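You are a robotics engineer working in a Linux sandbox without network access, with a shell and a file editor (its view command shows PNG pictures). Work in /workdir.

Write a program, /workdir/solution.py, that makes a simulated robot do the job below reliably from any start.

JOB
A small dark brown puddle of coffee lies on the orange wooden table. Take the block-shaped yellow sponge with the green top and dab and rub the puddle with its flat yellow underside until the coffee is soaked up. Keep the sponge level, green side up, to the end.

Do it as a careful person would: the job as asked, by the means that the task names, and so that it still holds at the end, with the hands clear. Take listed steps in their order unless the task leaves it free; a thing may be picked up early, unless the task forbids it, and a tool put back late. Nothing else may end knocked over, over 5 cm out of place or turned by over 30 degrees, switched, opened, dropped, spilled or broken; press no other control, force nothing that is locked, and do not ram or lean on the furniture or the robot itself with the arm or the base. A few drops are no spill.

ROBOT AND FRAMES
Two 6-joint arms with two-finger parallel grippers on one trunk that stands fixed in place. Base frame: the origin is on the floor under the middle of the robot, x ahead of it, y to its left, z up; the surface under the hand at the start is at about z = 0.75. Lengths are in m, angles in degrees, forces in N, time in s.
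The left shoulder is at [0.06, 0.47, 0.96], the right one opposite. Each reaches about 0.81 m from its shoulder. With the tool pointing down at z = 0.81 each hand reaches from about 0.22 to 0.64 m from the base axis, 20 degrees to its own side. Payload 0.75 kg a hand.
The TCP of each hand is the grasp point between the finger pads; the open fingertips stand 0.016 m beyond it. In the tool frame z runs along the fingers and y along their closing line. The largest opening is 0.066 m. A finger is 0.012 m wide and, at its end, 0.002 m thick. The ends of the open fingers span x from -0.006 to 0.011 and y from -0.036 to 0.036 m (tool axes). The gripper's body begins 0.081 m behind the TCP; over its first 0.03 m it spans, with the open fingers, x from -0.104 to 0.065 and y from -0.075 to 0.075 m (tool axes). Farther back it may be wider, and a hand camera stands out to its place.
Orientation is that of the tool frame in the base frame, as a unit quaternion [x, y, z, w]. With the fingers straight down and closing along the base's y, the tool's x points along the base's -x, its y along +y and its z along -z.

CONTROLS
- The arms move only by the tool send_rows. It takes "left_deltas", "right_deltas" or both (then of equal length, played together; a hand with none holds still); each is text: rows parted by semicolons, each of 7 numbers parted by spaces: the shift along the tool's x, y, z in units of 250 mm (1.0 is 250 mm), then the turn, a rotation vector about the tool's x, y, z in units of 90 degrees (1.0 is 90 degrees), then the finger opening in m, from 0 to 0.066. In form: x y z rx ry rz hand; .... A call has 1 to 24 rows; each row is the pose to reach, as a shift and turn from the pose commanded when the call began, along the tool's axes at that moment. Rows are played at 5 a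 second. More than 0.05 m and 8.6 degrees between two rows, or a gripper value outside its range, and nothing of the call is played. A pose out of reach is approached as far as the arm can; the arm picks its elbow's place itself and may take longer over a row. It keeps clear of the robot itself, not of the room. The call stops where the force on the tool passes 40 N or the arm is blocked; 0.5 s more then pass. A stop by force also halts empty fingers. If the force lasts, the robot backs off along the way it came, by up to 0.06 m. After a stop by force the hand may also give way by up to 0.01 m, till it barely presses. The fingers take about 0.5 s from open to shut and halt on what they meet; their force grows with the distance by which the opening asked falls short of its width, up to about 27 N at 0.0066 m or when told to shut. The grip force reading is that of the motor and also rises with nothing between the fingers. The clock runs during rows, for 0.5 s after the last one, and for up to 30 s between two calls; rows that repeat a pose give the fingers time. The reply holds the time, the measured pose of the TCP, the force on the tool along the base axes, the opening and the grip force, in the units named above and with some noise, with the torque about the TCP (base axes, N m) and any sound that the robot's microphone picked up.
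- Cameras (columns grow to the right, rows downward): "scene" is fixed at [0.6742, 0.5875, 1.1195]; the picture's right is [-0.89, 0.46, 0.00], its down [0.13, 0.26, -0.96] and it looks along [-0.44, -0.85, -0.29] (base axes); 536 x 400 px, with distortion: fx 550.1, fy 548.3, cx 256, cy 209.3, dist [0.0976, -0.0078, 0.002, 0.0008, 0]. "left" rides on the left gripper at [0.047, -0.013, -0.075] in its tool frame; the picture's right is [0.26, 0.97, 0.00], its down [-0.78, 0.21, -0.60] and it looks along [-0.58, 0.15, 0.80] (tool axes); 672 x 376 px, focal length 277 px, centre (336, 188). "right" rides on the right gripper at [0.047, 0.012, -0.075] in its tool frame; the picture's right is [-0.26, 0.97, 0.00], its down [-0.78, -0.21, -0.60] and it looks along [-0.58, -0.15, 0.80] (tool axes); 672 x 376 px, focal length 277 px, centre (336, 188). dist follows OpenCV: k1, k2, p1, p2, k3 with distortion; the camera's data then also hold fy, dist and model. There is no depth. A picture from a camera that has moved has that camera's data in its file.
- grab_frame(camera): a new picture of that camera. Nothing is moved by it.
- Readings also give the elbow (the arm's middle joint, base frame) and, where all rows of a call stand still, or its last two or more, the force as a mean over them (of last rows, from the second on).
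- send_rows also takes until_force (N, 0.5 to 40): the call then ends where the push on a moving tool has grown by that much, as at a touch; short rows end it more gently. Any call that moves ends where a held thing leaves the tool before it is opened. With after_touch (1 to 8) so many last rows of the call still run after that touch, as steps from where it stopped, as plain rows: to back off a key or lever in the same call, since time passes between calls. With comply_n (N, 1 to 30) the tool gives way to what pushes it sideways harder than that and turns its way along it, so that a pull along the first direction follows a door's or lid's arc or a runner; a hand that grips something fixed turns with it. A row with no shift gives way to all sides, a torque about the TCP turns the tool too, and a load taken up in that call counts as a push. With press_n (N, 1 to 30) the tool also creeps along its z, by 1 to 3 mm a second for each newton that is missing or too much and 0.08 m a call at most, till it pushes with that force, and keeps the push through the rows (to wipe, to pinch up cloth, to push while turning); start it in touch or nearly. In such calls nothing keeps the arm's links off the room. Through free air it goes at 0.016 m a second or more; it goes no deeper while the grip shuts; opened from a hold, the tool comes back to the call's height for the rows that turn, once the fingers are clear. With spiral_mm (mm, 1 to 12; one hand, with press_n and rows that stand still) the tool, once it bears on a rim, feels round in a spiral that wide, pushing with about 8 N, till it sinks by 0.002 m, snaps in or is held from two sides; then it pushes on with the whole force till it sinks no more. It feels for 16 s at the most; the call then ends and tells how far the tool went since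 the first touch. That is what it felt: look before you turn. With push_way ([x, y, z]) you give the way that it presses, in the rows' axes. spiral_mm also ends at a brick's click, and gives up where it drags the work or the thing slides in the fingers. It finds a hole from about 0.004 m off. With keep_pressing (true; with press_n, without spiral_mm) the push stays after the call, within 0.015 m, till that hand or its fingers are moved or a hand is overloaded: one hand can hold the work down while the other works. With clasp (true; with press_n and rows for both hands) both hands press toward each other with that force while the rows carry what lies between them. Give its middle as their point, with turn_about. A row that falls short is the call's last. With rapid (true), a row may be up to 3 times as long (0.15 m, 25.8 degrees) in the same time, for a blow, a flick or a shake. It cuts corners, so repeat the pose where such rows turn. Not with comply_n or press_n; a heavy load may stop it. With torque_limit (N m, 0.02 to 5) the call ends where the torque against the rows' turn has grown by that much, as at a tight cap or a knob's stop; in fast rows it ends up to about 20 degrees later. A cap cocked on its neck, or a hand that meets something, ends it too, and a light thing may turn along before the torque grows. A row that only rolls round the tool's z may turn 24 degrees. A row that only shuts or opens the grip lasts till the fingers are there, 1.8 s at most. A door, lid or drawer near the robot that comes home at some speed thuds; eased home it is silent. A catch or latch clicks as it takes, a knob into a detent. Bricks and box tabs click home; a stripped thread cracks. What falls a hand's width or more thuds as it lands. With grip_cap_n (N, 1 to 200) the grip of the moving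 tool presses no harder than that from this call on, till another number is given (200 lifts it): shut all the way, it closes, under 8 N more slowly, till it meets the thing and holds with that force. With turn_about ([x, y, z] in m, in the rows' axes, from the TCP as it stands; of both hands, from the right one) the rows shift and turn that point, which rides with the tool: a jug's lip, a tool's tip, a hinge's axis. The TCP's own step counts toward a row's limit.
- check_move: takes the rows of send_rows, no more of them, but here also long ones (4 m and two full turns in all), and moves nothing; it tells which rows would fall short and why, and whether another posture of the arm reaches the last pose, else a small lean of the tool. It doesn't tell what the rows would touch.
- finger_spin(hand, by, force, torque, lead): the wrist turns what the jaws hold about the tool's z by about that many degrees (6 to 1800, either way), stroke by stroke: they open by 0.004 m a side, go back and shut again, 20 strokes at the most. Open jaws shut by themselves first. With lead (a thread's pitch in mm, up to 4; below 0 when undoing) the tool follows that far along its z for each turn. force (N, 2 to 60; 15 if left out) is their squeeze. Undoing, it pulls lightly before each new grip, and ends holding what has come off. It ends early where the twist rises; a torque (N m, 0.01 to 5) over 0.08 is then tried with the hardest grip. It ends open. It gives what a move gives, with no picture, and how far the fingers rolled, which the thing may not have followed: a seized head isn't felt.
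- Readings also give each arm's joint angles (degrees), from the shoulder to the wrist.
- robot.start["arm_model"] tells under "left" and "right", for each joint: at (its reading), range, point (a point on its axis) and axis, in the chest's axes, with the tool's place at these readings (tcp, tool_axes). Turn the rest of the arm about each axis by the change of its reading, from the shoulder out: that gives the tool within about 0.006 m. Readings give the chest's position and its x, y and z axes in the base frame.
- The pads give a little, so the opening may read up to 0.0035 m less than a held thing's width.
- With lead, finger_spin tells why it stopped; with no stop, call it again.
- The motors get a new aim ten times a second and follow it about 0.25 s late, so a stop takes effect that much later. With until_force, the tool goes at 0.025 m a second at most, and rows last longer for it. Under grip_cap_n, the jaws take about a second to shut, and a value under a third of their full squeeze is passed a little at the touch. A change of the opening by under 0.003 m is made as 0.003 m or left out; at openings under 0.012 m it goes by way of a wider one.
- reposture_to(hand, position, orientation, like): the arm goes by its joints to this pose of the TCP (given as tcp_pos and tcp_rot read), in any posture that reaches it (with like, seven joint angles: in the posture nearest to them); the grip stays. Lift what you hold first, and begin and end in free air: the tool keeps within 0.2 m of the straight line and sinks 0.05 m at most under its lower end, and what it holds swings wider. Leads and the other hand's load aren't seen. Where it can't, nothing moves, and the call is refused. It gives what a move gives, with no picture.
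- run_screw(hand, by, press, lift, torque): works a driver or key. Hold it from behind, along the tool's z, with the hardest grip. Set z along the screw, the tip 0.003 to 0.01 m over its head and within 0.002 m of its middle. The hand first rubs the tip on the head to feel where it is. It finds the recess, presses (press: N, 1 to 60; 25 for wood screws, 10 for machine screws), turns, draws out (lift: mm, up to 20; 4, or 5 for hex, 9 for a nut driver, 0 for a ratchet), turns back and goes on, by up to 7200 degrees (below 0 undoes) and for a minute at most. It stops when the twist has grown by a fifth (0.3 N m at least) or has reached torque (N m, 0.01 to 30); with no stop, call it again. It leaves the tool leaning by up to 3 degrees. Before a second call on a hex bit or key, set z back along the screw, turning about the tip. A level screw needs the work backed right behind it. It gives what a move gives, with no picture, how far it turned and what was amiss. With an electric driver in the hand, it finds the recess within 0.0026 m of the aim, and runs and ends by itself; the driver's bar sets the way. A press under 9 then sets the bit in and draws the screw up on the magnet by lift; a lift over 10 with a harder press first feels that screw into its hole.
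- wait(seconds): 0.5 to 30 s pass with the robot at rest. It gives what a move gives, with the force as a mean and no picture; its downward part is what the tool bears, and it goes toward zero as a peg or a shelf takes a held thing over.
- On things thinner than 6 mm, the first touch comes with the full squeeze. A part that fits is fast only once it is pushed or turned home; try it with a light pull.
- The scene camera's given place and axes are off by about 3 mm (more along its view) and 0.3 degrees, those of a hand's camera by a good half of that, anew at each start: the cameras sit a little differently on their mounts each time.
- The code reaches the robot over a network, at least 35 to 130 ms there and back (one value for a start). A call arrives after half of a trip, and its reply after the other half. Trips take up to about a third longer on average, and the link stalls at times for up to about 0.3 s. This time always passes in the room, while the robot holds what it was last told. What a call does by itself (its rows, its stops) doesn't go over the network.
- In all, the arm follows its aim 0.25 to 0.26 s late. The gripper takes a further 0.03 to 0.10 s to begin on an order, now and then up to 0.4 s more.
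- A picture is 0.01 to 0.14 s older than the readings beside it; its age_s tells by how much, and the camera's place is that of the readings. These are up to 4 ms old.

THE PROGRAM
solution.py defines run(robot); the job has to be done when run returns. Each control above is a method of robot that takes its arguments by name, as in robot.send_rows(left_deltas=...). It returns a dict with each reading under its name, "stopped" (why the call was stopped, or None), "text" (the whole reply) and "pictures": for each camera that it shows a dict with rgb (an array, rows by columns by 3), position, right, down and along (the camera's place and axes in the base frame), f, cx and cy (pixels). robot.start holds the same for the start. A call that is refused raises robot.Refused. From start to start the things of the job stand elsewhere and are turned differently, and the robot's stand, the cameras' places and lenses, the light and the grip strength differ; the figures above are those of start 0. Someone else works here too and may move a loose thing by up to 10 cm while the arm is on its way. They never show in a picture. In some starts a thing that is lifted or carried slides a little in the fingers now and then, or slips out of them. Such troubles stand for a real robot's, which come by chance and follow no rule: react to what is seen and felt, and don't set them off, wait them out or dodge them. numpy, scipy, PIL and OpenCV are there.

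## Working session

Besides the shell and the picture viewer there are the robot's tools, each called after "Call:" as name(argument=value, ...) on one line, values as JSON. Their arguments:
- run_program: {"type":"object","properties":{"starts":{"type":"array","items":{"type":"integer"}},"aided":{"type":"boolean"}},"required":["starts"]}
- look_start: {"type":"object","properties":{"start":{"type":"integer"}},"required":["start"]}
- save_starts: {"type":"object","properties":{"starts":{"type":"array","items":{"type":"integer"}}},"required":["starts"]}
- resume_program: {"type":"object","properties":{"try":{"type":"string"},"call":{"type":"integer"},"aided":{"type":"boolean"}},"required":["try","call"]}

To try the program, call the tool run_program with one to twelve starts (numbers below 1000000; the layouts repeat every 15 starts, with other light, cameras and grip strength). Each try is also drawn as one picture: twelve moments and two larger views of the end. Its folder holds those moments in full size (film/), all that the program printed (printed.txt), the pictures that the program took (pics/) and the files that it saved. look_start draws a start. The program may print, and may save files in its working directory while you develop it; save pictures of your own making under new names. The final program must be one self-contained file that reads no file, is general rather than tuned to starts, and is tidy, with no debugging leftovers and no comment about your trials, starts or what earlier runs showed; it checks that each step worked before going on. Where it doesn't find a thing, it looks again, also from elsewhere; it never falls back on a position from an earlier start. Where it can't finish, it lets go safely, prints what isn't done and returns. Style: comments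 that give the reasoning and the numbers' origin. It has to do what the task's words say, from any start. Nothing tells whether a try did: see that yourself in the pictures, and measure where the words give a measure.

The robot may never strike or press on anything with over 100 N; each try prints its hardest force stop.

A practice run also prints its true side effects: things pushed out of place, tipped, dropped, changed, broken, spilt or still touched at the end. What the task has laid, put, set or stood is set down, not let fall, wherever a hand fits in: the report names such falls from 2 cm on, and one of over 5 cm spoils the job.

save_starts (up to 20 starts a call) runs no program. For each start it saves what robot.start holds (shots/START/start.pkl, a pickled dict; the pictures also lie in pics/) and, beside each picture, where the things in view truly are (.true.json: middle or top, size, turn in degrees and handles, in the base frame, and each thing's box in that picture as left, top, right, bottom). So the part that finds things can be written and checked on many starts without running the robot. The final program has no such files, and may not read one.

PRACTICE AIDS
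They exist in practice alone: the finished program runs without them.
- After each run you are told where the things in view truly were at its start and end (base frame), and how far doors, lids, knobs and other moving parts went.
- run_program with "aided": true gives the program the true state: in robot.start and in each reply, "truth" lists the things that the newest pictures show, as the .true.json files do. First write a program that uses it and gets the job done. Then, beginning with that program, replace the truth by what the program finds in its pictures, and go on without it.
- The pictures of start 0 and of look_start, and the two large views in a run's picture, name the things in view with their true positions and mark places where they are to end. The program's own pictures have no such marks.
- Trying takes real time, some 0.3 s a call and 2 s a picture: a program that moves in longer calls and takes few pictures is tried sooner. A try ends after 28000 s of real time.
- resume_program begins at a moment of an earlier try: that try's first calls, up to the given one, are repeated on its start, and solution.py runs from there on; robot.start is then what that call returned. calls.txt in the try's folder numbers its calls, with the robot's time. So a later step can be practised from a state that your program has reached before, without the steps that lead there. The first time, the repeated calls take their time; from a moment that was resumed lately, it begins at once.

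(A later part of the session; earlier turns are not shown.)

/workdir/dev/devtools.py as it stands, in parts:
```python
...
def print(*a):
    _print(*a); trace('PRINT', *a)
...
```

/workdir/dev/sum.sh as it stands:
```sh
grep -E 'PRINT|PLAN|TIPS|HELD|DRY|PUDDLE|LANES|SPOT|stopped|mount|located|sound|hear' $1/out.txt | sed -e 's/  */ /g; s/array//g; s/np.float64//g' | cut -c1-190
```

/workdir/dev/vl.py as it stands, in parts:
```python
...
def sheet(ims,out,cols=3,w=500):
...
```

```bash
cd /workdir; for s in 1 2 3 6 7 9 10 11 12 13; do echo "== $s"; sh dev/sum.sh runs/012_start$s | grep -E 'PRINT|PLAN|DRY|LANES|TIPS \[ *-[3-9][0-9]|stopped' | cut -c1-150; done
```

```text
== 1
LANES [0.497 0.518 0.539] [9, 9, 9] -51.44953470384222 -40.718463764929325
PLAN right [ 0.433 -0.134 0.782] 113 Grip(heading=(113.16078105554375), tilt=0, reach=(0.5033359407449475)) [ 0.346 -0.044] 119.09244806947419
R t=27.2 p=[ 0.446 -0.136 0.775] F=[7.6, 5.6, 0.2] w=0.0475 g=4.9 q=[41, 46, 0, 75, 0, 61, -73] stopped in row 5 (right hand): the held thing left the
 TIPS [-62.1 31.5 -16.1] [-60.4 -34.4 -16.2] rel [0. 0.5 1.5] n [0.028 0.01 1. ]
LANES [0.497 0.518 0.539] [9, 9, 9] -51.44953470384222 -40.718463764929325
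PLAN left [ 0.342 -0.042 0.782] 118 Grip(heading=(297.9528170724561), tilt=20, reach=(0.5112474868110546)) [ 0.36 -0.036] None
 TIPS [-51.8 34.4 31.2] [-49.8 -31.6 32.7] rel [-1.4 1.1 1.7] n [-0.025 -0.016 1. ]
 TIPS [-64. 34.6 -13.8] [-63.6 -31.4 -13.9] rel [0. 0.8 0.3] n [-0.025 -0.01 1. ]
DRY? wet cells 0 seen 1.0
PRINT The coffee is soaked up; the sponge lies level and the hands are clear.
== 2
LANES [0.535 0.556 0.576] [9, 9, 9] -55.102436889661725 -44.70350801570479
PLAN right [ 0.391 -0.216 0.782] 54 Grip(heading=(53.56021613898579), tilt=0, reach=(0.4190355734562691)) [ 0.32 -0.058] 116.22991560213863
 TIPS [-41.8 32.7 -12.8] [-39.9 -33.3 -12.1] rel [-0.6 -0.1 1.7] n [-0.038 0.056 0.998]
 TIPS [-64.9 33.7 -10.4] [-65.3 -32.3 -10.4] rel [ 0. 0.3 -0.3] n [-0.036 0.053 0.998]
LANES [0.535 0.556 0.576] [9, 9, 9] -55.102436889661725 -44.70350801570479
PLAN left [ 0.326 -0.081 0.782] 114 Grip(heading=(294.2888916533093), tilt=25, reach=(0.5204564951035076)) [ 0.322 -0.076] None
 TIPS [-45.3 29.2 41. ] [-47.5 -36.7 38.4] rel [ 2.3 0.6 -1.9] n [0.033 0.018 0.999]
 TIPS [-63.7 31.3 -14. ] [-65.7 -34.6 -13.7] rel [-0.3 -0.4 -1.8] n [0.027 0.019 0.999]
DRY? wet cells 0 seen 1.0
PRINT The coffee is soaked up; the sponge lies level and the hands are clear.
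== 3
LANES [0.496 0.53 ] [9, 9] -51.18161599021383 -40.38355289928636
PLAN right [ 0.42 -0.204 0.782] 165 Grip(heading=(345.3102336222105), tilt=0, reach=(0.44941373042389215)) [ 0.342 -0.046] 118.66954108327009
 TIPS [-60.4 33. -14. ] [-61.9 -33. -13.8] rel [-0.2 -0.1 -1.3] n [-0.087 0.008 0.996]
LANES [0.496 0.53 ] [9, 9] -51.18161599021383 -40.38355289928636
PLAN left [ 0.344 -0.055 0.782] 117 Grip(heading=(296.9740545769452), tilt=25, reach=(0.506095088356935)) [ 0.346 -0.064] None
 TIPS [-49.9 23.5 44.6] [-50.4 -42.5 43.6] rel [ 0.9 -1.6 -0.5] n [ 0.03 -0.027 0.999]
 TIPS [-62.8 32.8 -14. ] [-63.2 -33.2 -13.6] rel [-0.3 -0.3 -0.4] n [ 0.027 -0.023 0.999]
DRY? wet cells 0 seen 1.0
PRINT The coffee is soaked up; the sponge lies level and the hands are clear.
== 6
LANES [0.571 0.607] [9, 9] -50.304448680763464 -40.71134815572693
PLAN right [ 0.525 -0.249 0.782] 124 Grip(heading=(304.05714349294203), tilt=0, reach=(0.5162366124566681)) [ 0.346 -0.044] -60.91228734605559
LANES [0.571 0.607] [9, 9] -50.304448680763464 -40.71134815572693
PLAN left [0.307 0.038 0.782] 121 Grip(heading=(301.183289543204), tilt=25, reach=(0.40706160532415936)) [ 0.364 -0.054] None
 TIPS [-52.7 36. 43.5] [-53.2 -30. 43.8] rel [-0.3 -0.7 -0.5] n [ 0.005 -0.018 1. ]
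 TIPS [-63.9 32.8 -13. ] [-64. -33.2 -13.3] rel [ 0.2 -0.1 -0.2] n [ 0. -0.015 1. ]
DRY? wet cells 0 seen 1.0
PRINT The coffee is soaked up; the sponge lies level and the hands are clear.
== 7
LANES [0.569 0.604] [9, 9] -50.92593582001799 -40.9717363335148
PLAN right [ 0.34 -0.182 0.782] 111 Grip(heading=(110.68815202993663), tilt=0, reach=(0.40343015185730274)) [ 0.346 -0.044] 119.09244806947419
 TIPS [-63.2 34.8 -19.1] [-61.2 -31.2 -19.4] rel [ 0.3 -0. 1.8] n [ 0.029 -0.047 0.998]
LANES [0.569 0.604] [9, 9] -50.92593582001799 -40.9717363335148
PLAN left [ 0.339 -0.047 0.782] -56 Grip(heading=(-56.29597023329358), tilt=25, reach=(0.49747004555028074)) [ 0.348 -0.062] None
 TIPS [-45.3 26.2 39.3] [-47. -39.7 36.8] rel [ 2.2 -0.9 -1.6] n [ 0.04 -0. 0.999]
 TIPS [-63.7 30.7 -13.9] [-64.9 -35.2 -13.5] rel [-0.4 -0.4 -1. ] n [0.04 0.001 0.999]
DRY? wet cells 0 seen 1.0
PRINT The coffee is soaked up; the sponge lies level and the hands are clear.
== 9
LANES [0.533 0.563] [9, 9] -55.82745310382534 -45.14359814423115
PLAN right [ 0.325 -0.166 0.782] 97 Grip(heading=(97.02509257610915), tilt=0, reach=(0.4053320424703511)) [ 0.32 -0.058] 116.21675285641928
R t=28.2 p=[ 0.343 -0.16 0.776] F=[-2.9, -3.2, 0.5] w=0.0459 g=5.8 q=[47, 32, 0, 102, 0, 47, -48] stopped in row 2 (right hand): the held thing left t
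 TIPS [-63.6 34.9 -15.7] [-62.9 -31.1 -15.6] rel [-0.1 0.3 0.6] n [0.023 0.003 1. ]
LANES [0.533 0.563] [9, 9] -55.82745310382534 -45.14359814423115
PLAN left [ 0.312 -0.061 0.782] 117 Grip(heading=(296.90372457499257), tilt=20, reach=(0.5144484328851064)) [ 0.32 -0.058] None
 TIPS [-41.9 15.1 35.4] [-40.8 -50.9 32.5] rel [ 2.5 -0.5 0.9] n [ 0.053 -0.009 0.999]
L t=68.7 p=[ 0.334 -0.042 0.78 ] F=[-2.4, 3.2, 0.1] w=0.0456 g=5.9 q=[60, 46, 0, 74, 9, 41, -15] stopped in row 2 (left hand): the held thing left the
 TIPS [-66.4 32. -14.7] [-66.9 -34. -13.9] rel [-0.6 0. -0.4] n [0.045 0.003 0.999]
DRY? wet cells 0 seen 1.0
PRINT The coffee is soaked up; the sponge lies level and the hands are clear.
== 10
LANES [0.571 0.596 0.621] [9, 9, 9] -50.77432590266322 -41.106428154343625
PLAN right [ 0.33 -0.109 0.782] 63 Grip(heading=(63.04985684102163), tilt=0, reach=(0.4528047956886289)) [ 0.346 -0.044] 119.08771265394441
 TIPS [-64.8 31.3 -16. ] [-62.6 -34.6 -16.3] rel [ 0.3 -0.1 1.9] n [0.01 0.002 1. ]
LANES [0.571 0.596 0.621] [9, 9, 9] -50.77432590266322 -41.106428154343625
PLAN left [ 0.345 -0.046 0.782] 119 Grip(heading=(298.8468920831209), tilt=25, reach=(0.49825040750719524)) [ 0.346 -0.064] None
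 TIPS [-52.9 39.5 34.2] [-49.6 -26.3 37.2] rel [-2.7 2.3 2.8] n [-0.062 0.001 0.998]
 TIPS [-63.1 34.8 -16.7] [-60.6 -31.2 -16.5] rel [-0.1 -0.2 2.2] n [-0.058 0.011 0.998]
DRY? wet cells 0 seen 1.0
PRINT The coffee is soaked up; the sponge lies level and the hands are clear.
== 11
LANES [0.523 0.562] [9, 9] -55.11515276646199 -43.92677452110692
PLAN right [ 0.374 -0.107 0.782] 136 Grip(heading=(136.15440724549123), tilt=0, reach=(0.48099167268597276)) [ 0.32 -0.058] 116.22978826422292
R t=31.9 p=[ 0.38 -0.088 0.776] F=[-1.3, -1.2, 0.5] w=0.0451 g=5.9 q=[51, 42, 0, 81, -3, 56, -83] stopped in row 2 (right hand): the held thing left t
 TIPS [-59.2 34.6 -13.8] [-60.3 -31.4 -13.7] rel [-0.1 -0.2 -0.9] n [-0.034 0.018 0.999]
LANES [0.523 0.562] [9, 9] -55.11515276646199 -43.92677452110692
PLAN left [ 0.328 -0.068 0.782] -65 Grip(heading=(-64.78446477826049), tilt=25, reach=(0.5104714883197247)) [ 0.33 -0.072] None
 TIPS [-34.5 14.6 41.4] [-40.8 -50.9 35.9] rel [ 4.7 -2.9 -5.6] n [ 0.103 -0.021 0.994]
PLAN left [ 0.339 -0.046 0.774] -59 Grip(heading=(-58.86406583685215), tilt=20, reach=(0.5133203252609088)) [ 0.32 -0.058] None
 TIPS [-43.7 30.8 52.4] [-42.8 -35. 47.2] rel [ 4.6 -4.1 0.6] n [ 0.107 -0.022 0.994]
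L t=77.4 p=[ 0.327 -0.059 0.774] F=[-2.2, 3.4, 1.0] w=0.0459 g=5.1 q=[62, 51, 0, 66, 6, 47, -4] stopped in row 2 (left hand): the held thing left the 
 TIPS [-58.8 32.5 -11.2] [-63.2 -33.4 -11.2] rel [-0. 0.2 -3.8] n [ 0.102 -0.013 0.995]
DRY? wet cells 0 seen 1.0
PRINT The coffee is soaked up; the sponge lies level and the hands are clear.
== 12
LANES [0.568 0.591 0.614] [9, 9, 9] -51.09709548688679 -40.82907702784733
PLAN right [ 0.319 -0.199 0.782] 126 Grip(heading=(125.53931058233616), tilt=0, reach=(0.37662876164238096)) [ 0.346 -0.044] 119.11797703612925
R t=27.1 p=[ 0.325 -0.192 0.776] F=[-3.0, -2.2, -0.4] w=0.0469 g=5.5 q=[46, 27, 0, 112, 0, 42, -76] stopped in row 2 (right hand): the held thing left
 TIPS [-62.3 31.6 -15.7] [-60. -34.4 -15.2] rel [-0.4 -0.3 2. ] n [0.01 0.011 1. ]
LANES [0.568 0.591 0.614] [9, 9, 9] -51.09709548688679 -40.82907702784733
PLAN left [ 0.348 -0.055 0.782] 120 Grip(heading=(300.2276065321098), tilt=25, reach=(0.508134764385888)) [ 0.37 -0.05] None
 TIPS [-47.5 36.1 30.5] [-43.8 -29.7 33.1] rel [-2.3 0.3 3.2] n [-0.025 -0.031 0.999]
L t=66.8 p=[ 0.353 -0.046 0.779] F=[-0.6, 2.3, -0.1] w=0.0469 g=5.8 q=[60, 46, 0, 76, 0, 33, -3] stopped in row 3 (left hand): the held thing left the
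 TIPS [-65.2 36.3 -14.8] [-63.6 -29.6 -15.1] rel [ 0.3 -0.3 1.4] n [-0.023 -0.024 0.999]
DRY? wet cells 0 seen 1.0
PRINT The coffee is soaked up; the sponge lies level and the hands are clear.
== 13
LANES [0.498 0.523 0.548] [9, 9, 9] -51.24077021920739 -40.631357206920654
PLAN left [ 0.399 -0.057 0.782] 126 Grip(heading=(306.46378936910895), tilt=25, reach=(0.5360447560538837)) [ 0.418 -0.018] None
 TIPS [-54.8 40.7 34.4] [-49.5 -24.9 38.2] rel [-3.4 1. 4.6] n [-0.057 -0.032 0.998]
 TIPS [-65.3 31.3 -15.4] [-59.9 -34.5 -15.3] rel [-0.1 -0.2 4.7] n [-0.052 -0.027 0.998]
DRY? wet cells 0 seen 1.0
PRINT The coffee is soaked up; the sponge lies level and the hands are clear.
```

```bash
cd /workdir/dev; cat vl.py | head -30; python - <<'E'
from vl import sheet
from PIL import Image
import numpy as np
r='../runs/012_start5/pics/'
fs=['031_right','034_right','039_right','042_right','046_right','051_right','056_right','066_scene','068_right']
import os
ims=[(f,np.array(Image.open(r+f+'.png').convert('RGB'))) for f in fs]
sheet(ims,'/workdir/dev/t.png',3,560)
E
cat ../runs/012_start5/calls.txt | sed -n 40,70p | cut -c1-120
```

```text
import pickle,sys,cv2,numpy as np
def sheet(ims,out,cols=3,w=500):
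    t=[]
    for tag,im in ims:
        im=cv2.resize(np.ascontiguousarray(im),(w,int(im.shape[0]*w/im.shape[1])),interpolation=cv2.INTER_AREA)
        cv2.putText(im,tag,(4,16),0,0.55,(0,0,255),2); t.append(im)
    rows=[]
    for i in range(0,len(t),cols):
        r=t[i:i+cols]; h=max(a.shape[0] for a in r)
        r=np.hstack([np.pad(a,((0,h-a.shape[0]),(0,0),(0,0))) for a in r])
        rows.append(np.pad(r,((0,0),(0,cols*w-r.shape[1]),(0,0))))
    cv2.imwrite(out,np.vstack(rows)[:,:,::-1])
if __name__=='__main__':
    L=pickle.load(open(sys.argv[1]+'/log.pkl','rb'))
    ims=[(tag,p['rgb']) for tag,r in L if 'pictures' in r for p in r['pictures'].values()]
    if len(sys.argv)>4: ims=eval('ims['+sys.argv[4]+']')
    sheet(ims,'/workdir/dev/t.png',int(sys.argv[2]) if len(sys.argv)>2 else 3,int(sys.argv[3]) if len(sys.argv)>3 else 500)
40 39.3 s send_rows
41 39.4 s grab_frame
42 41.4 s send_rows
43 43.2 s send_rows
44 45.0 s send_rows
45 45.0 s grab_frame
46 46.5 s send_rows
47 48.2 s send_rows
48 49.8 s send_rows
49 49.9 s grab_frame
50 51.3 s send_rows
51 52.3 s send_rows
52 53.2 s send_rows
53 54.2 s send_rows
54 55.6 s send_rows
55 57.2 s send_rows
56 60.2 s send_rows
57 60.3 s grab_frame
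58 60.4 s grab_frame
59 60.5 s grab_frame
60 62.7 s send_rows
61 62.8 s grab_frame
62 64.7 s send_rows
63 67.1 s send_rows
64 67.1 s grab_frame
65 69.1 s send_rows
66 71.3 s send_rows
67 71.4 s grab_frame
68 73.2 s send_rows
69 74.8 s send_rows
70 74.8 s grab_frame
```

View /workdir/dev/t.png

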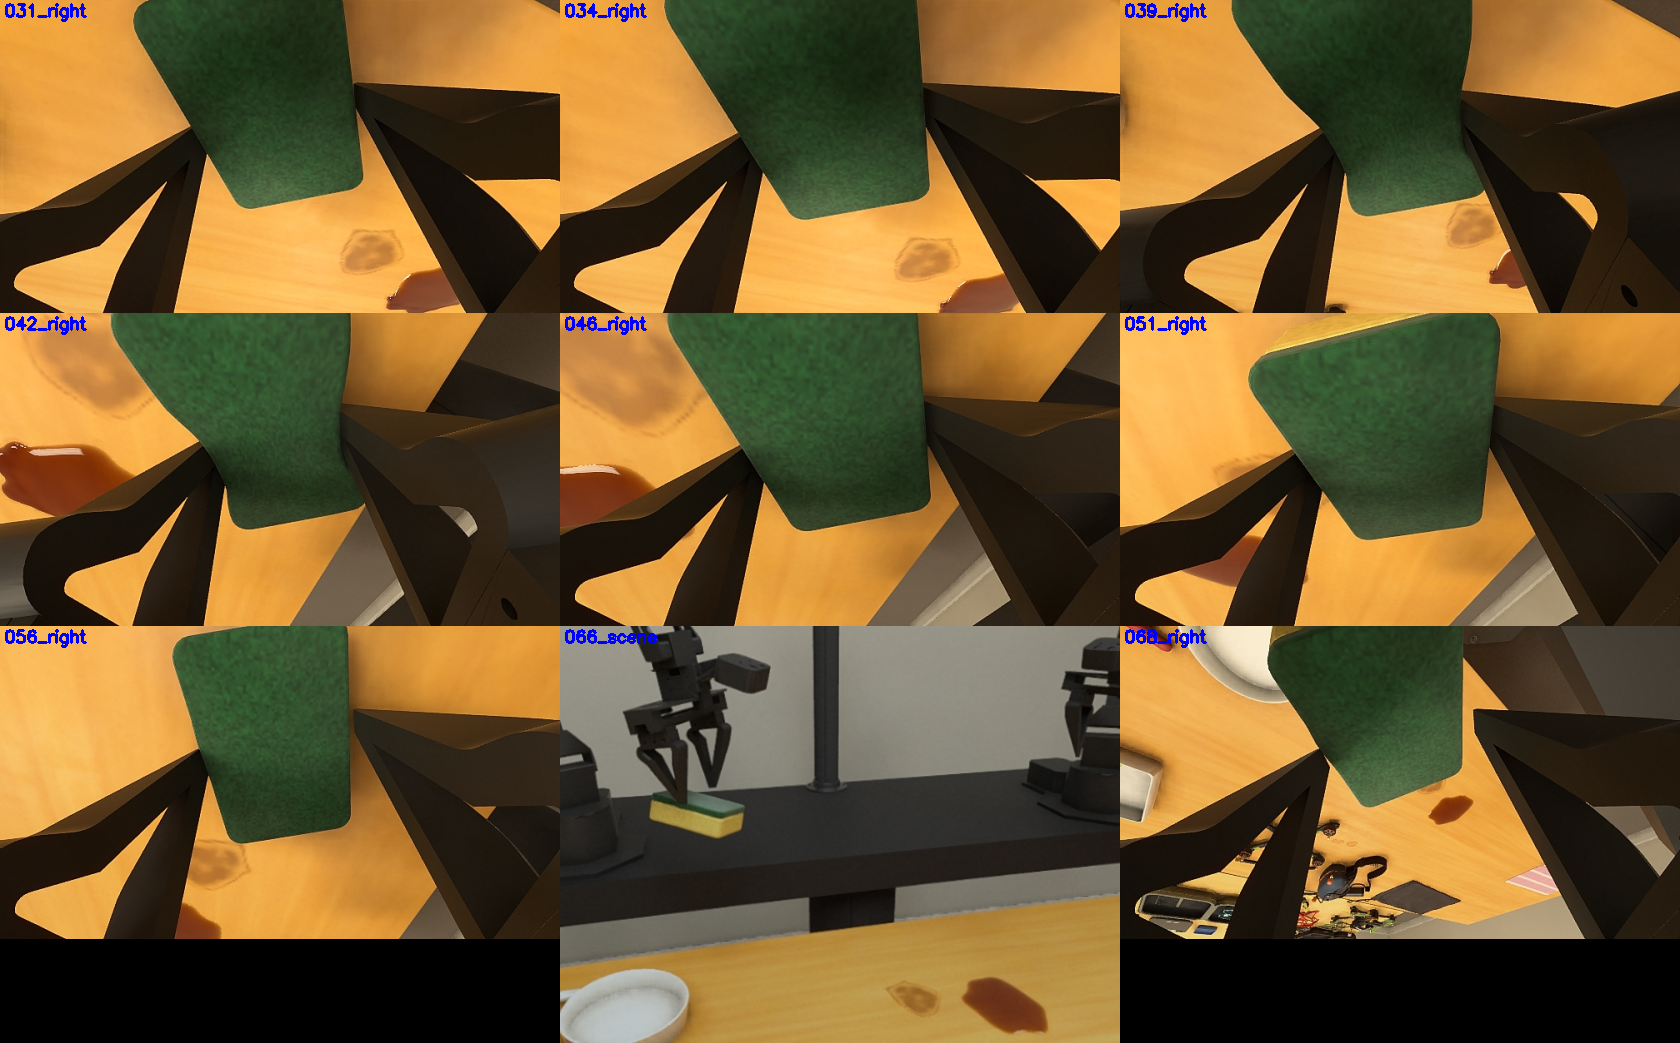

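```bash
cd /workdir/dev; ls ../runs/012_start5 ../runs/012_start5/film; ls ../runs/012_start5/pics | grep png | sed -n 24,45p | tr '\n' ' '; python - <<'E'
from vl import sheet
from PIL import Image
import numpy as np,glob
r='../runs/012_start5/pics/'
fs=sorted(glob.glob(r+'*right.png'))
fs=[f for f in fs if 68<=int(f.split('/')[-1][:3])<=104][:6]
ims=[(f.split('/')[-1],np.array(Image.open(f).convert('RGB'))) for f in fs]
im=np.array(Image.open(r+'066_scene.png').convert('RGB'))[110:220,50:230]
ims.append(('zoom',np.array(Image.fromarray(im).resize((900,550),Image.BICUBIC))))
sheet(ims,'/workdir/dev/t.png',3,560)
E
grep -n -i 'thud\|sound\|hear' ../runs/012_start5/out.txt | cut -c1-250 | head
```

```text
../runs/012_start5:
calls.txt
film
film.png
map0.png
map1.png
map2.png
map3.png
out.txt
pics
printed.txt
solution.py

../runs/012_start5/film:
00_0s.png
01_9s.png
02_23s.png
03_46s.png
04_67s.png
05_85s.png
06_108s.png
07_130s.png
08_152s.png
09_195s.png
10_233s.png
11_261s.png
067_left.png 068_right.png 070_left.png 074_left.png 077_left.png 081_left.png 085_right.png 088_right.png 092_right.png 096_right.png 099_right.png 104_right.png 113_right.png 117_right.png 120_right.png 123_right.png 127_right.png 132_right.png 136_scene.png 137_left.png 138_right.png 140_left.png 
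```

View /workdir/dev/t.png

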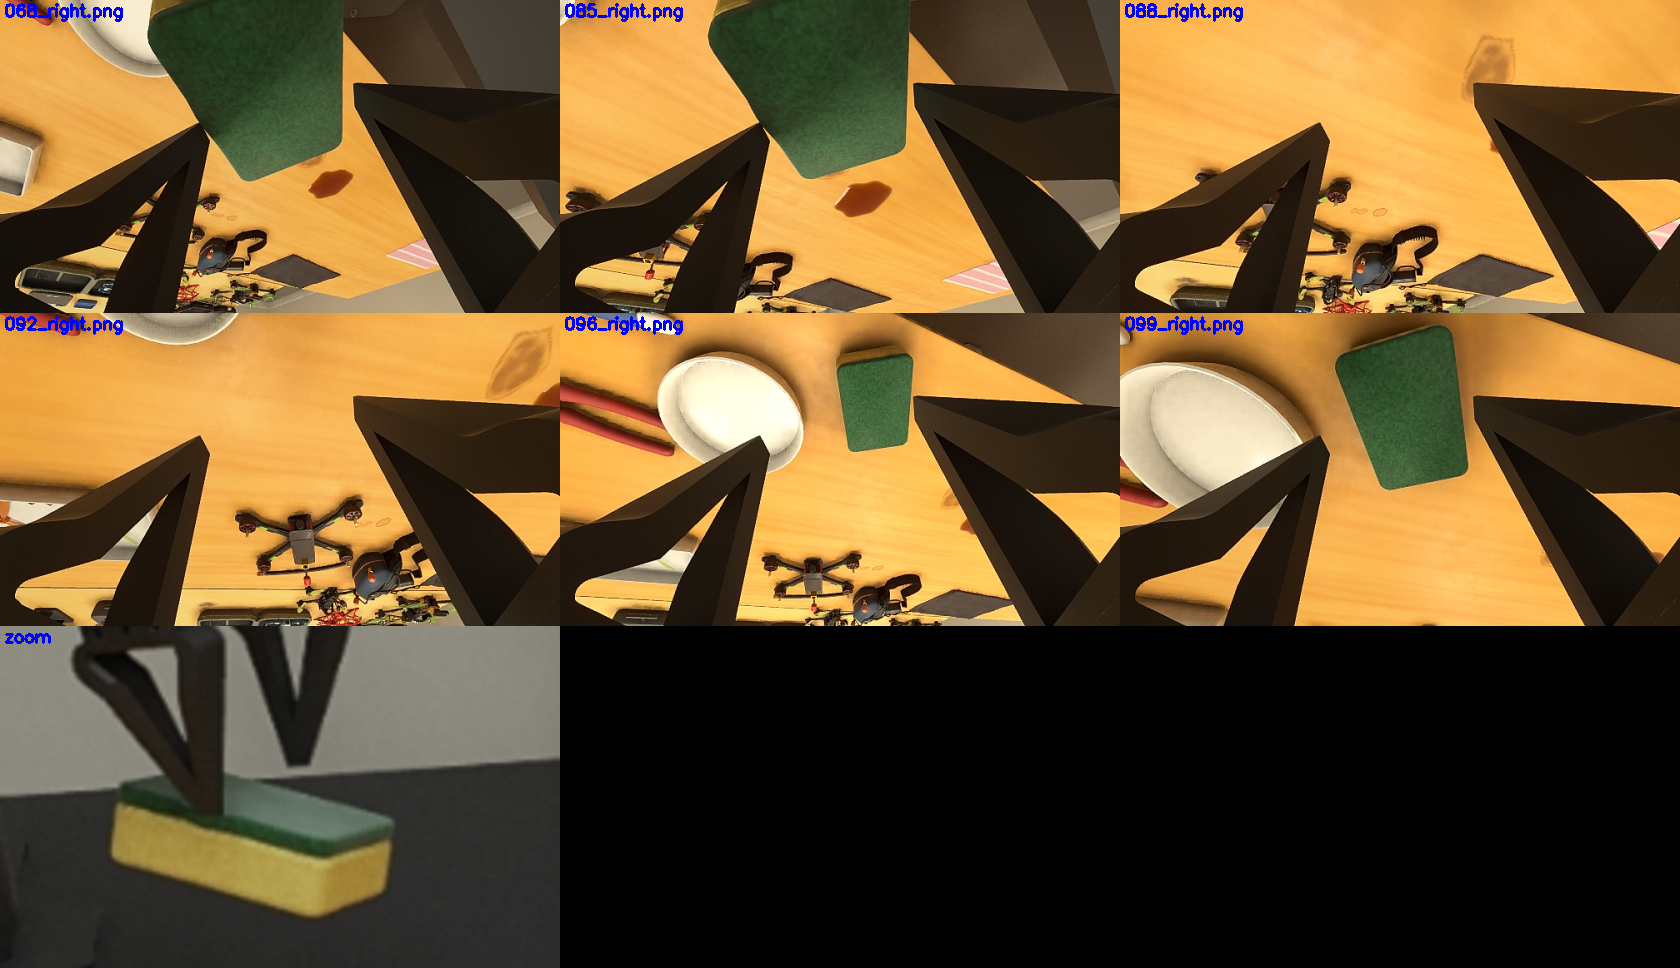

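```bash
cd /workdir; for s in 6 2; do echo == $s; grep -v 'fit\|cand\|miss' runs/012_start$s/out.txt | sed -e 's/  */ /g; s/array//g; s/np.float64//g' | awk '/HELD/{n++} n>=2' | head -30 | cut -c1-140; done; cd dev; python - <<'E'
from vl import sheet
from PIL import Image
import numpy as np,glob
ims=[]
for s in (6,2):
    r=f'../runs/012_start{s}/pics/'
    fs=sorted(glob.glob(r+'*right.png'))
    fs=[f for f in fs if 30<=int(f.split('/')[-1][:3])<=75]
    print(fs)
    ims+=[(f'{s} '+f.split('/')[-1],np.array(Image.open(f).convert('RGB'))) for f in fs[-7:-1]]
sheet(ims,'/workdir/dev/t.png',3,560)
E
```

```text
== 6
 HELD 51964 [117.8 328.9]
R t=37.8 p=[ 0.349 -0.049 0.777] F=[-13.3, -17.1, 4.7] w=0.0475 g=4.6 q=[55, 46, 0, 74, 1, 62, 116] 
R t=39.6 p=[ 0.349 -0.048 0.776] F=[12.5, 17.0, -5.3] w=0.0475 g=5.3 q=[55, 46, 0, 74, 1, 61, 116] 
R t=41.4 p=[ 0.347 -0.048 0.775] F=[11.3, 15.8, -5.2] w=0.0653 g=0.1 q=[56, 46, 0, 75, 1, 61, 116] 
 located (([ 0.345, -0.047, 0.781]), (-60.9)) share 0.68
 TIPS [ -2.7 32.8 -23.6] [ -2.7 -33.1 -18.7] rel [-4.3 0.4 0. ] n [-0.047 -0.015 0.999]
R t=43.1 p=[ 0.335 -0.032 0.776] F=[10.7, 15.8, -7.5] w=0.0653 g=0.1 q=[59, 45, 0, 76, -2, 57, 121] 
R t=44.9 p=[ 0.324 -0.011 0.781] F=[-10.7, -20.3, 3.2] w=0.0653 g=0.2 q=[61, 46, 0, 72, -2, 60, 124] 
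R t=46.5 p=[0.317 0.008 0.779] F=[-10.3, -20.8, 2.9] w=0.0653 g=0.0 q=[62, 49, 0, 67, -2, 62, 124] 
 located (([0.317, 0.004, 0.785]), (-58.5)) share 0.77
 TIPS [ -4.1 33.1 -24.5] [ -7. -32.7 -20.6] rel [-3.4 -4.6 -2.4] n [-0.06 -0.113 0.992]
R t=48.5 p=[0.306 0.021 0.785] F=[11.8, 21.9, -7.1] w=0.0653 g=0.0 q=[63, 47, 0, 71, 0, 55, 121] 
R t=50.3 p=[0.296 0.04 0.789] F=[-10.1, -22.3, 3.2] w=0.0653 g=0.2 q=[65, 48, 0, 67, -1, 57, 124] 
R t=51.9 p=[0.284 0.057 0.789] F=[-9.5, -24.4, 3.1] w=0.0653 g=0.1 q=[67, 51, 0, 62, -1, 60, 126] 
 located (([0.297, 0.042, 0.782]), (-53.9)) share 0.88
 TIPS [-21.7 32.6 -6.8] [-27. -33. -10.8] rel [ 3.5 2.9 -4.5] n [-0.038 -0.034 0.999]
R t=53.1 p=[0.288 0.061 0.79 ] F=[-10.1, -24.5, 2.1] w=0.0653 g=0.0 q=[68, 54, 0, 56, -3, 66, 123] 
R t=54.1 p=[0.286 0.06 0.792] F=[12.0, 26.8, -5.2] w=0.0653 g=0.0 q=[68, 51, 0, 60, -5, 61, 124] 
R t=55.1 p=[0.288 0.062 0.793] F=[10.1, 26.3, -5.5] w=0.0653 g=0.3 q=[69, 50, 0, 64, -7, 57, 126] 
R t=56.1 p=[0.289 0.062 0.795] F=[10.2, 25.2, -6.0] w=0.0653 g=0.1 q=[69, 48, 0, 67, -10, 53, 128] 
R t=57.4 p=[0.282 0.055 0.795] F=[9.6, 23.8, -7.7] w=0.0653 g=0.0 q=[70, 46, 0, 71, -10, 51, 129] 
R t=59.2 p=[0.283 0.058 0.861] F=[-0.6, -1.1, -9.9] w=0.0653 g=0.1 q=[70, 41, 0, 67, -9, 59, 127] 
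R t=63.6 p=[ 0.288 -0.273 1.014] F=[10.6, 10.1, 1.9] w=0.0653 g=0.1 q=[38, -17, 0, 118, 4, 69, -18] 
 located (([0.314, 0.034, 0.785]), (121.2)) share 0.6
LANES [0.571 0.607] [9, 9] -50.304448680763464 -40.71134815572693
SPOT [ 0.364 -0.054] room 0.10480458005259122 reach 0.5149095240605713
PLAN left [0.307 0.038 0.782] 121 Grip(heading=(301.183289543204), tilt=25, reach=(0.40706160532415936)) [ 0.364 -0.054] None
L t=66.5 p=[0.28 0.081 0.845] F=[-5.6, 12.6, 3.1] w=0.066 g=0.0 q=[61, 17, 0, 116, -2, 22, 4] 
 mount [-0.166 2.299 0.081] 1.0
 located (([0.307, 0.032, 0.782]), (-58.3)) share 1.01
== 2
 HELD 58096 [119.6 317.6]
R t=34.9 p=[ 0.319 -0.057 0.778] F=[1.8, 4.7, 5.1] w=0.0476 g=5.3 q=[60, 42, 0, 82, -4, 58, -54] 
R t=36.1 p=[ 0.319 -0.057 0.771] F=[1.4, 3.4, 5.6] w=0.0476 g=5.6 q=[59, 43, 0, 82, -4, 58, -54] 
R t=37.9 p=[ 0.319 -0.057 0.77 ] F=[1.9, 4.9, 5.9] w=0.0655 g=0.1 q=[59, 43, 0, 82, -4, 57, -54] 
 located (([ 0.32 , -0.061, 0.779]), (116.3)) share 0.6
 TIPS [ 1.2 33. -24.2] [ 0. -33. -24.8] rel [ 0.6 0.1 -1. ] n [-0.044 0.05 0.998]
R t=40.0 p=[ 0.33 -0.076 0.781] F=[11.6, 19.1, -7.2] w=0.0655 g=0.0 q=[57, 39, 0, 86, -4, 56, -57] 
R t=41.6 p=[ 0.338 -0.096 0.782] F=[10.9, 18.0, -6.2] w=0.0655 g=0.1 q=[55, 37, 0, 90, -4, 54, -59] 
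R t=43.2 p=[ 0.347 -0.116 0.784] F=[11.4, 16.1, -6.4] w=0.0655 g=0.0 q=[53, 36, 0, 93, -5, 52, -61] 
 located (([ 0.332, -0.082, 0.778]), (114.6)) share 0.92
 TIPS [-41.8 32.7 -12.8] [-39.9 -33.3 -12.1] rel [-0.6 -0.1 1.7] n [-0.038 0.056 0.998]
R t=44.5 p=[ 0.351 -0.124 0.784] F=[10.7, 14.4, -8.5] w=0.0655 g=0.1 q=[52, 35, 0, 93, -5, 53, -60] 
R t=45.7 p=[ 0.355 -0.132 0.784] F=[11.9, 15.8, -6.3] w=0.0655 g=0.2 q=[50, 35, 0, 94, -4, 52, -61] 
R t=46.9 p=[ 0.356 -0.138 0.786] F=[12.1, 15.0, -6.6] w=0.0655 g=0.0 q=[50, 34, 0, 95, -5, 52, -62] 
 located (([ 0.332, -0.083, 0.776]), (114.7)) share 0.91
 TIPS [-64.9 33.7 -10.4] [-65.3 -32.3 -10.4] rel [ 0. 0.3 -0.3] n [-0.036 0.053 0.998]
R t=49.0 p=[ 0.357 -0.137 0.86 ] F=[-1.6, -1.5, -10.3] w=0.0655 g=0.1 q=[50, 26, 0, 92, -4, 62, -62] 
R t=51.8 p=[ 0.287 -0.276 1.004] F=[10.4, 10.0, 1.9] w=0.0655 g=0.0 q=[38, -17, 0, 119, 4, 67, -18] 
 located (([ 0.326, -0.08 , 0.782]), (114.3)) share 1.03
LANES [0.535 0.556 0.576] [9, 9, 9] -55.102436889661725 -44.70350801570479
SPOT [ 0.322 -0.076] room 0.10762899237658968 reach 0.5148082702537412
PLAN left [ 0.326 -0.081 0.782] 114 Grip(heading=(294.2888916533093), tilt=25, reach=(0.5204564951035076)) [ 0.322 -0.076] None
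L t=55.5 p=[ 0.306 -0.034 0.842] F=[-7.0, 16.0, 2.0] w=0.0661 g=0.0 q=[64, 34, 0, 86, 1, 36, -3] 
 mount [ 2.199 -1.445 0.084] 1.0
 located (([ 0.331, -0.078, 0.784]), (-63.7)) share 0.96
 TIPS [-45.3 29.2 41. ] [-47.5 -36.7 38.4] rel [ 2.3 0.6 -1.9] n [0.033 0.018 0.999]
L t=56.8 p=[ 0.322 -0.078 0.828] F=[-6.8, 20.3, 2.3] w=0.0661 g=0.0 q=[68, 44, 0, 70, -18, 42, 13] 
L t=57.8 p=[ 0.32 -0.078 0.819] F=[1.7, -2.8, 5.4] w=0.0661 g=0.1 q=[68, 45, 0, 71, -18, 41, 14] 
L t=58.8 p=[ 0.321 -0.079 0.814] F=[-7.0, 18.2, 4.4] w=0.0661 g=0.1 q=[68, 46, 0, 71, -18, 40, 14] 
 located (([ 0.328, -0.078, 0.781]), (-63.6)) share 0.46
['../runs/012_start6/pics/031_right.png', '../runs/012_start6/pics/035_right.png', '../runs/012_start6/pics/038_right.png', '../runs/012_start6/pics/041_right.png', '../runs/012_start6/pics/046_right.png', '../runs/012_start6/pics/051_right.png', '../runs/012_start6/pics/056_right.png', '../runs/012_start6/pics/068_right.png']
['../runs/012_start2/pics/032_right.png', '../runs/012_start2/pics/035_right.png', '../runs/012_start2/pics/038_right.png', '../runs/012_start2/pics/042_right.png', '../runs/012_start2/pics/047_right.png', '../runs/012_start2/pics/052_right.png', '../runs/012_start2/pics/058_right.png']
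```

View /workdir/dev/t.png

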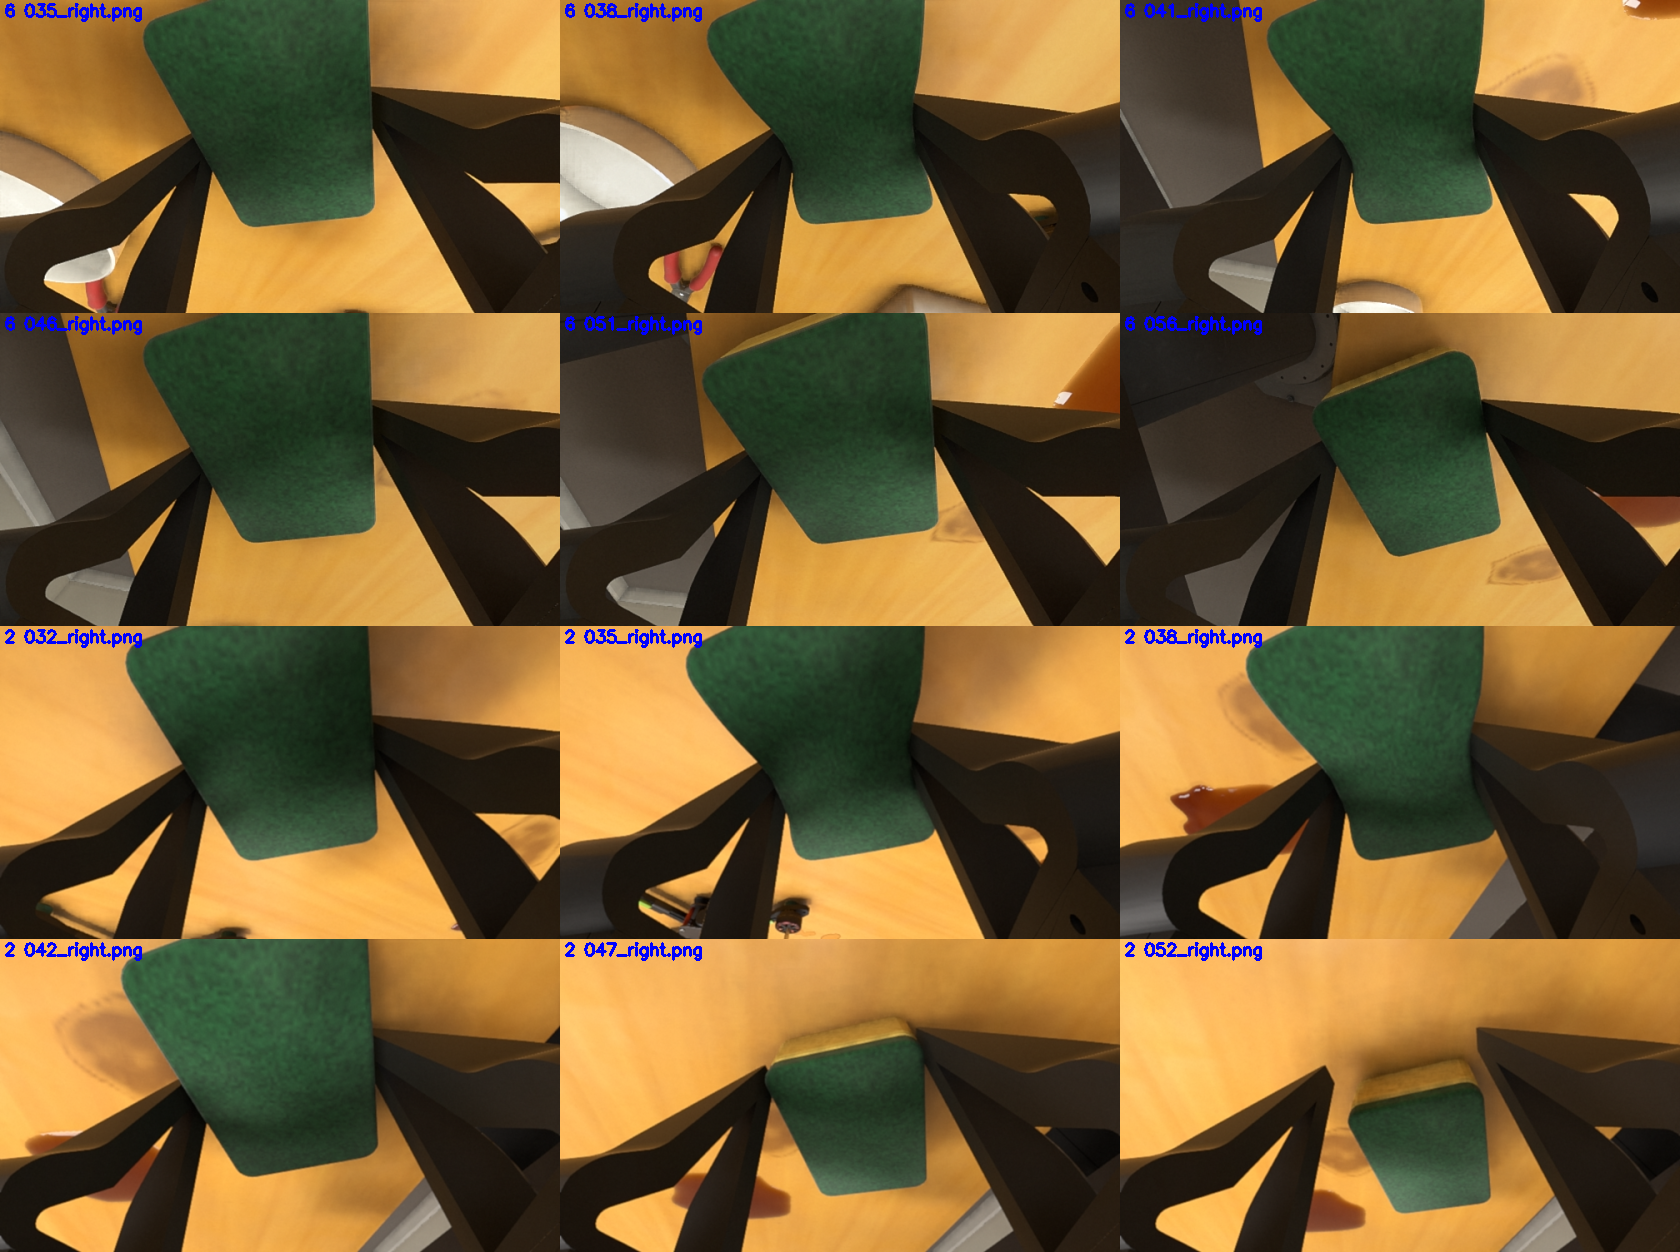

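```bash
cd /workdir; python - <<'E'
import re,glob
for f in sorted(glob.glob('runs/01[12]_*/out.txt')):
    L=open(f).read().split('\n'); seq={'L':[], 'R':[]}
    for l in L:
        m=re.match(r'([LR]) t=.* w=([\d.]+) ',l)
        if m:
            w=float(m.group(2))
            if not seq[m.group(1)] or abs(seq[m.group(1)][-1]-w)>0.00005: seq[m.group(1)].append(w)
    print(f.split('/')[1],seq)
E
ls dev; ls -la dev | head -60
```

```text
011_start0 {'L': [0.066, 0.0477, 0.0476, 0.0477, 0.0478, 0.0476, 0.0477, 0.0478, 0.0476, 0.0478, 0.0476, 0.0478, 0.0477, 0.0476, 0.0478, 0.0477, 0.0476, 0.0477, 0.0476, 0.0477, 0.0657], 'R': [0.066, 0.0478, 0.0477, 0.0478, 0.0658]}
011_start4 {'L': [0.066, 0.0454, 0.0452, 0.0454, 0.0452, 0.0456, 0.0452, 0.0456, 0.0452, 0.0456, 0.0454, 0.0452, 0.0454, 0.0452, 0.066], 'R': [0.066, 0.0457, 0.0656]}
012_start1 {'L': [0.0659, 0.0472, 0.0468, 0.0472, 0.0468, 0.0472, 0.0468, 0.0472, 0.0468, 0.0472, 0.0468, 0.0472, 0.0468, 0.0472, 0.0468, 0.0659], 'R': [0.0659, 0.0475, 0.0655]}
012_start10 {'L': [0.066, 0.0468, 0.0657], 'R': [0.066, 0.0474, 0.0471, 0.066]}
012_start11 {'L': [0.0659, 0.0459, 0.0458, 0.0461, 0.0458, 0.0459, 0.0461, 0.0458, 0.0461, 0.0458, 0.0459, 0.0458, 0.0459, 0.0458, 0.0658], 'R': [0.0659, 0.0451, 0.0659]}
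012_start12 {'L': [0.066, 0.0469, 0.0471, 0.0469, 0.0471, 0.0469, 0.0471, 0.0469, 0.0471, 0.0469, 0.0471, 0.0469, 0.066], 'R': [0.066, 0.0469, 0.0658]}
012_start13 {'L': [0.0659, 0.0477, 0.048, 0.0477, 0.048, 0.0477, 0.048, 0.0477, 0.048, 0.0477, 0.048, 0.0477, 0.0659], 'R': [0.0659]}
012_start2 {'L': [0.0661, 0.0476, 0.0479, 0.0476, 0.0655], 'R': [0.0661, 0.0476, 0.0655]}
012_start3 {'L': [0.066, 0.0477, 0.0657], 'R': [0.066, 0.0477, 0.0657]}
012_start5 {'L': [0.066, 0.0459, 0.0456, 0.0459, 0.0456, 0.0459, 0.0456, 0.0459, 0.0456, 0.0459, 0.0456, 0.0459, 0.0456, 0.0459, 0.0456, 0.0459, 0.0456, 0.0459, 0.066, 0.0657], 'R': [0.066, 0.0456, 0.0657, 0.0465, 0.0462, 0.0465, 0.066]}
012_start6 {'L': [0.066, 0.0475, 0.0479, 0.0475, 0.0479, 0.0475, 0.0479, 0.0475, 0.0479, 0.0475, 0.0479, 0.0475, 0.0657], 'R': [0.066, 0.0475, 0.0653]}
012_start7 {'L': [0.0659, 0.0468, 0.0659], 'R': [0.0659, 0.0472, 0.0659]}
012_start8 {'L': [0.066, 0.0475, 0.0473, 0.0475, 0.0473, 0.0475, 0.0473, 0.0475, 0.0473, 0.0475, 0.0473, 0.0475, 0.0473, 0.066], 'R': [0.066, 0.0465, 0.0578, 0.0655]}
012_start9 {'L': [0.066, 0.0456, 0.0459, 0.0456, 0.0459, 0.0456, 0.0459, 0.0456, 0.0459, 0.0456, 0.0656], 'R': [0.066, 0.0459, 0.066]}
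a1.py
a2.py
a3.py
a4.py
a5.py
a6.py
build.sh
chk.py
devtools.py
e1.py
e2.py
e3.py
e4.py
e5.py
e6.py
e7.py
ed.py
f_left.png
f_right.png
fing.pkl
lib.py
lst.py
m_a.png
m_b.png
m_c.png
m_d.png
main.py
mont.py
p1.py
p2.py
rect.py
show.sh
sol.py
sum.sh
t.png
t1.py
t2.py
t3.py
t4.py
vis.py
vl.py
total 16268
drwxr-xr-x 2 agent agent    4096 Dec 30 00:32 .
drwxr-xr-x 7 agent agent    4096 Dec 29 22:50 ..
-rw-r--r-- 1 agent agent    1178 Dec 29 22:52 a1.py
-rw-r--r-- 1 agent agent    1019 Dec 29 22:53 a2.py
-rw-r--r-- 1 agent agent    2777 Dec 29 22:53 a3.py
-rw-r--r-- 1 agent agent     997 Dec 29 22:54 a4.py
-rw-r--r-- 1 agent agent    1108 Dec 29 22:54 a5.py
-rw-r--r-- 1 agent agent     669 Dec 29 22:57 a6.py
-rw-r--r-- 1 agent agent     230 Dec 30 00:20 build.sh
-rw-r--r-- 1 agent agent    1490 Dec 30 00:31 chk.py
-rw-r--r-- 1 agent agent    1219 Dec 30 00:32 devtools.py
-rw-r--r-- 1 agent agent    1312 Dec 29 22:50 e1.py
-rw-r--r-- 1 agent agent    2172 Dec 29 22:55 e2.py
-rw-r--r-- 1 agent agent    2004 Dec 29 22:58 e3.py
-rw-r--r-- 1 agent agent    2084 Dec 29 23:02 e4.py
-rw-r--r-- 1 agent agent     660 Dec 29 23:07 e5.py
-rw-r--r-- 1 agent agent    1198 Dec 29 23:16 e6.py
-rw-r--r-- 1 agent agent    1685 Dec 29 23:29 e7.py
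-rw-r--r-- 1 agent agent     306 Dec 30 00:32 ed.py
-rw-r--r-- 1 agent agent   39842 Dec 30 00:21 f_left.png
-rw-r--r-- 1 agent agent   48025 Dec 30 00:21 f_right.png
-rw-r--r-- 1 agent agent   10531 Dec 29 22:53 fing.pkl
-rw-r--r-- 1 agent agent    7052 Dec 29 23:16 lib.py
-rw-r--r-- 1 agent agent     820 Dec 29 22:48 lst.py
-rw-r--r-- 1 agent agent 3447704 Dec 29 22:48 m_a.png
-rw-r--r-- 1 agent agent 3421198 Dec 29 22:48 m_b.png
-rw-r--r-- 1 agent agent 3619810 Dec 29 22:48 m_c.png
-rw-r--r-- 1 agent agent 3606804 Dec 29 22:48 m_d.png
-rw-r--r-- 1 agent agent   43824 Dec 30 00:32 main.py
-rw-r--r-- 1 agent agent     842 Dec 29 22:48 mont.py
-rw-r--r-- 1 agent agent     701 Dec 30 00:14 p1.py
-rw-r--r-- 1 agent agent    1705 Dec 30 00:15 p2.py
-rw-r--r-- 1 agent agent    1315 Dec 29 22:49 rect.py
-rw-r--r-- 1 agent agent     144 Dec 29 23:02 show.sh
-rw-r--r-- 1 agent agent   45043 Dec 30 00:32 sol.py
-rw-r--r-- 1 agent agent     161 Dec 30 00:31 sum.sh
-rw-r--r-- 1 agent agent 2216529 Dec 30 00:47 t.png
-rw-r--r-- 1 agent agent    1246 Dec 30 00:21 t1.py
-rw-r--r-- 1 agent agent     906 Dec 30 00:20 t2.py
-rw-r--r-- 1 agent agent    1164 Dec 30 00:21 t3.py
-rw-r--r-- 1 agent agent     979 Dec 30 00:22 t4.py
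-rw-r--r-- 1 agent agent    6556 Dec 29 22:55 vis.py
-rw-r--r-- 1 agent agent     917 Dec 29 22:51 vl.py
```

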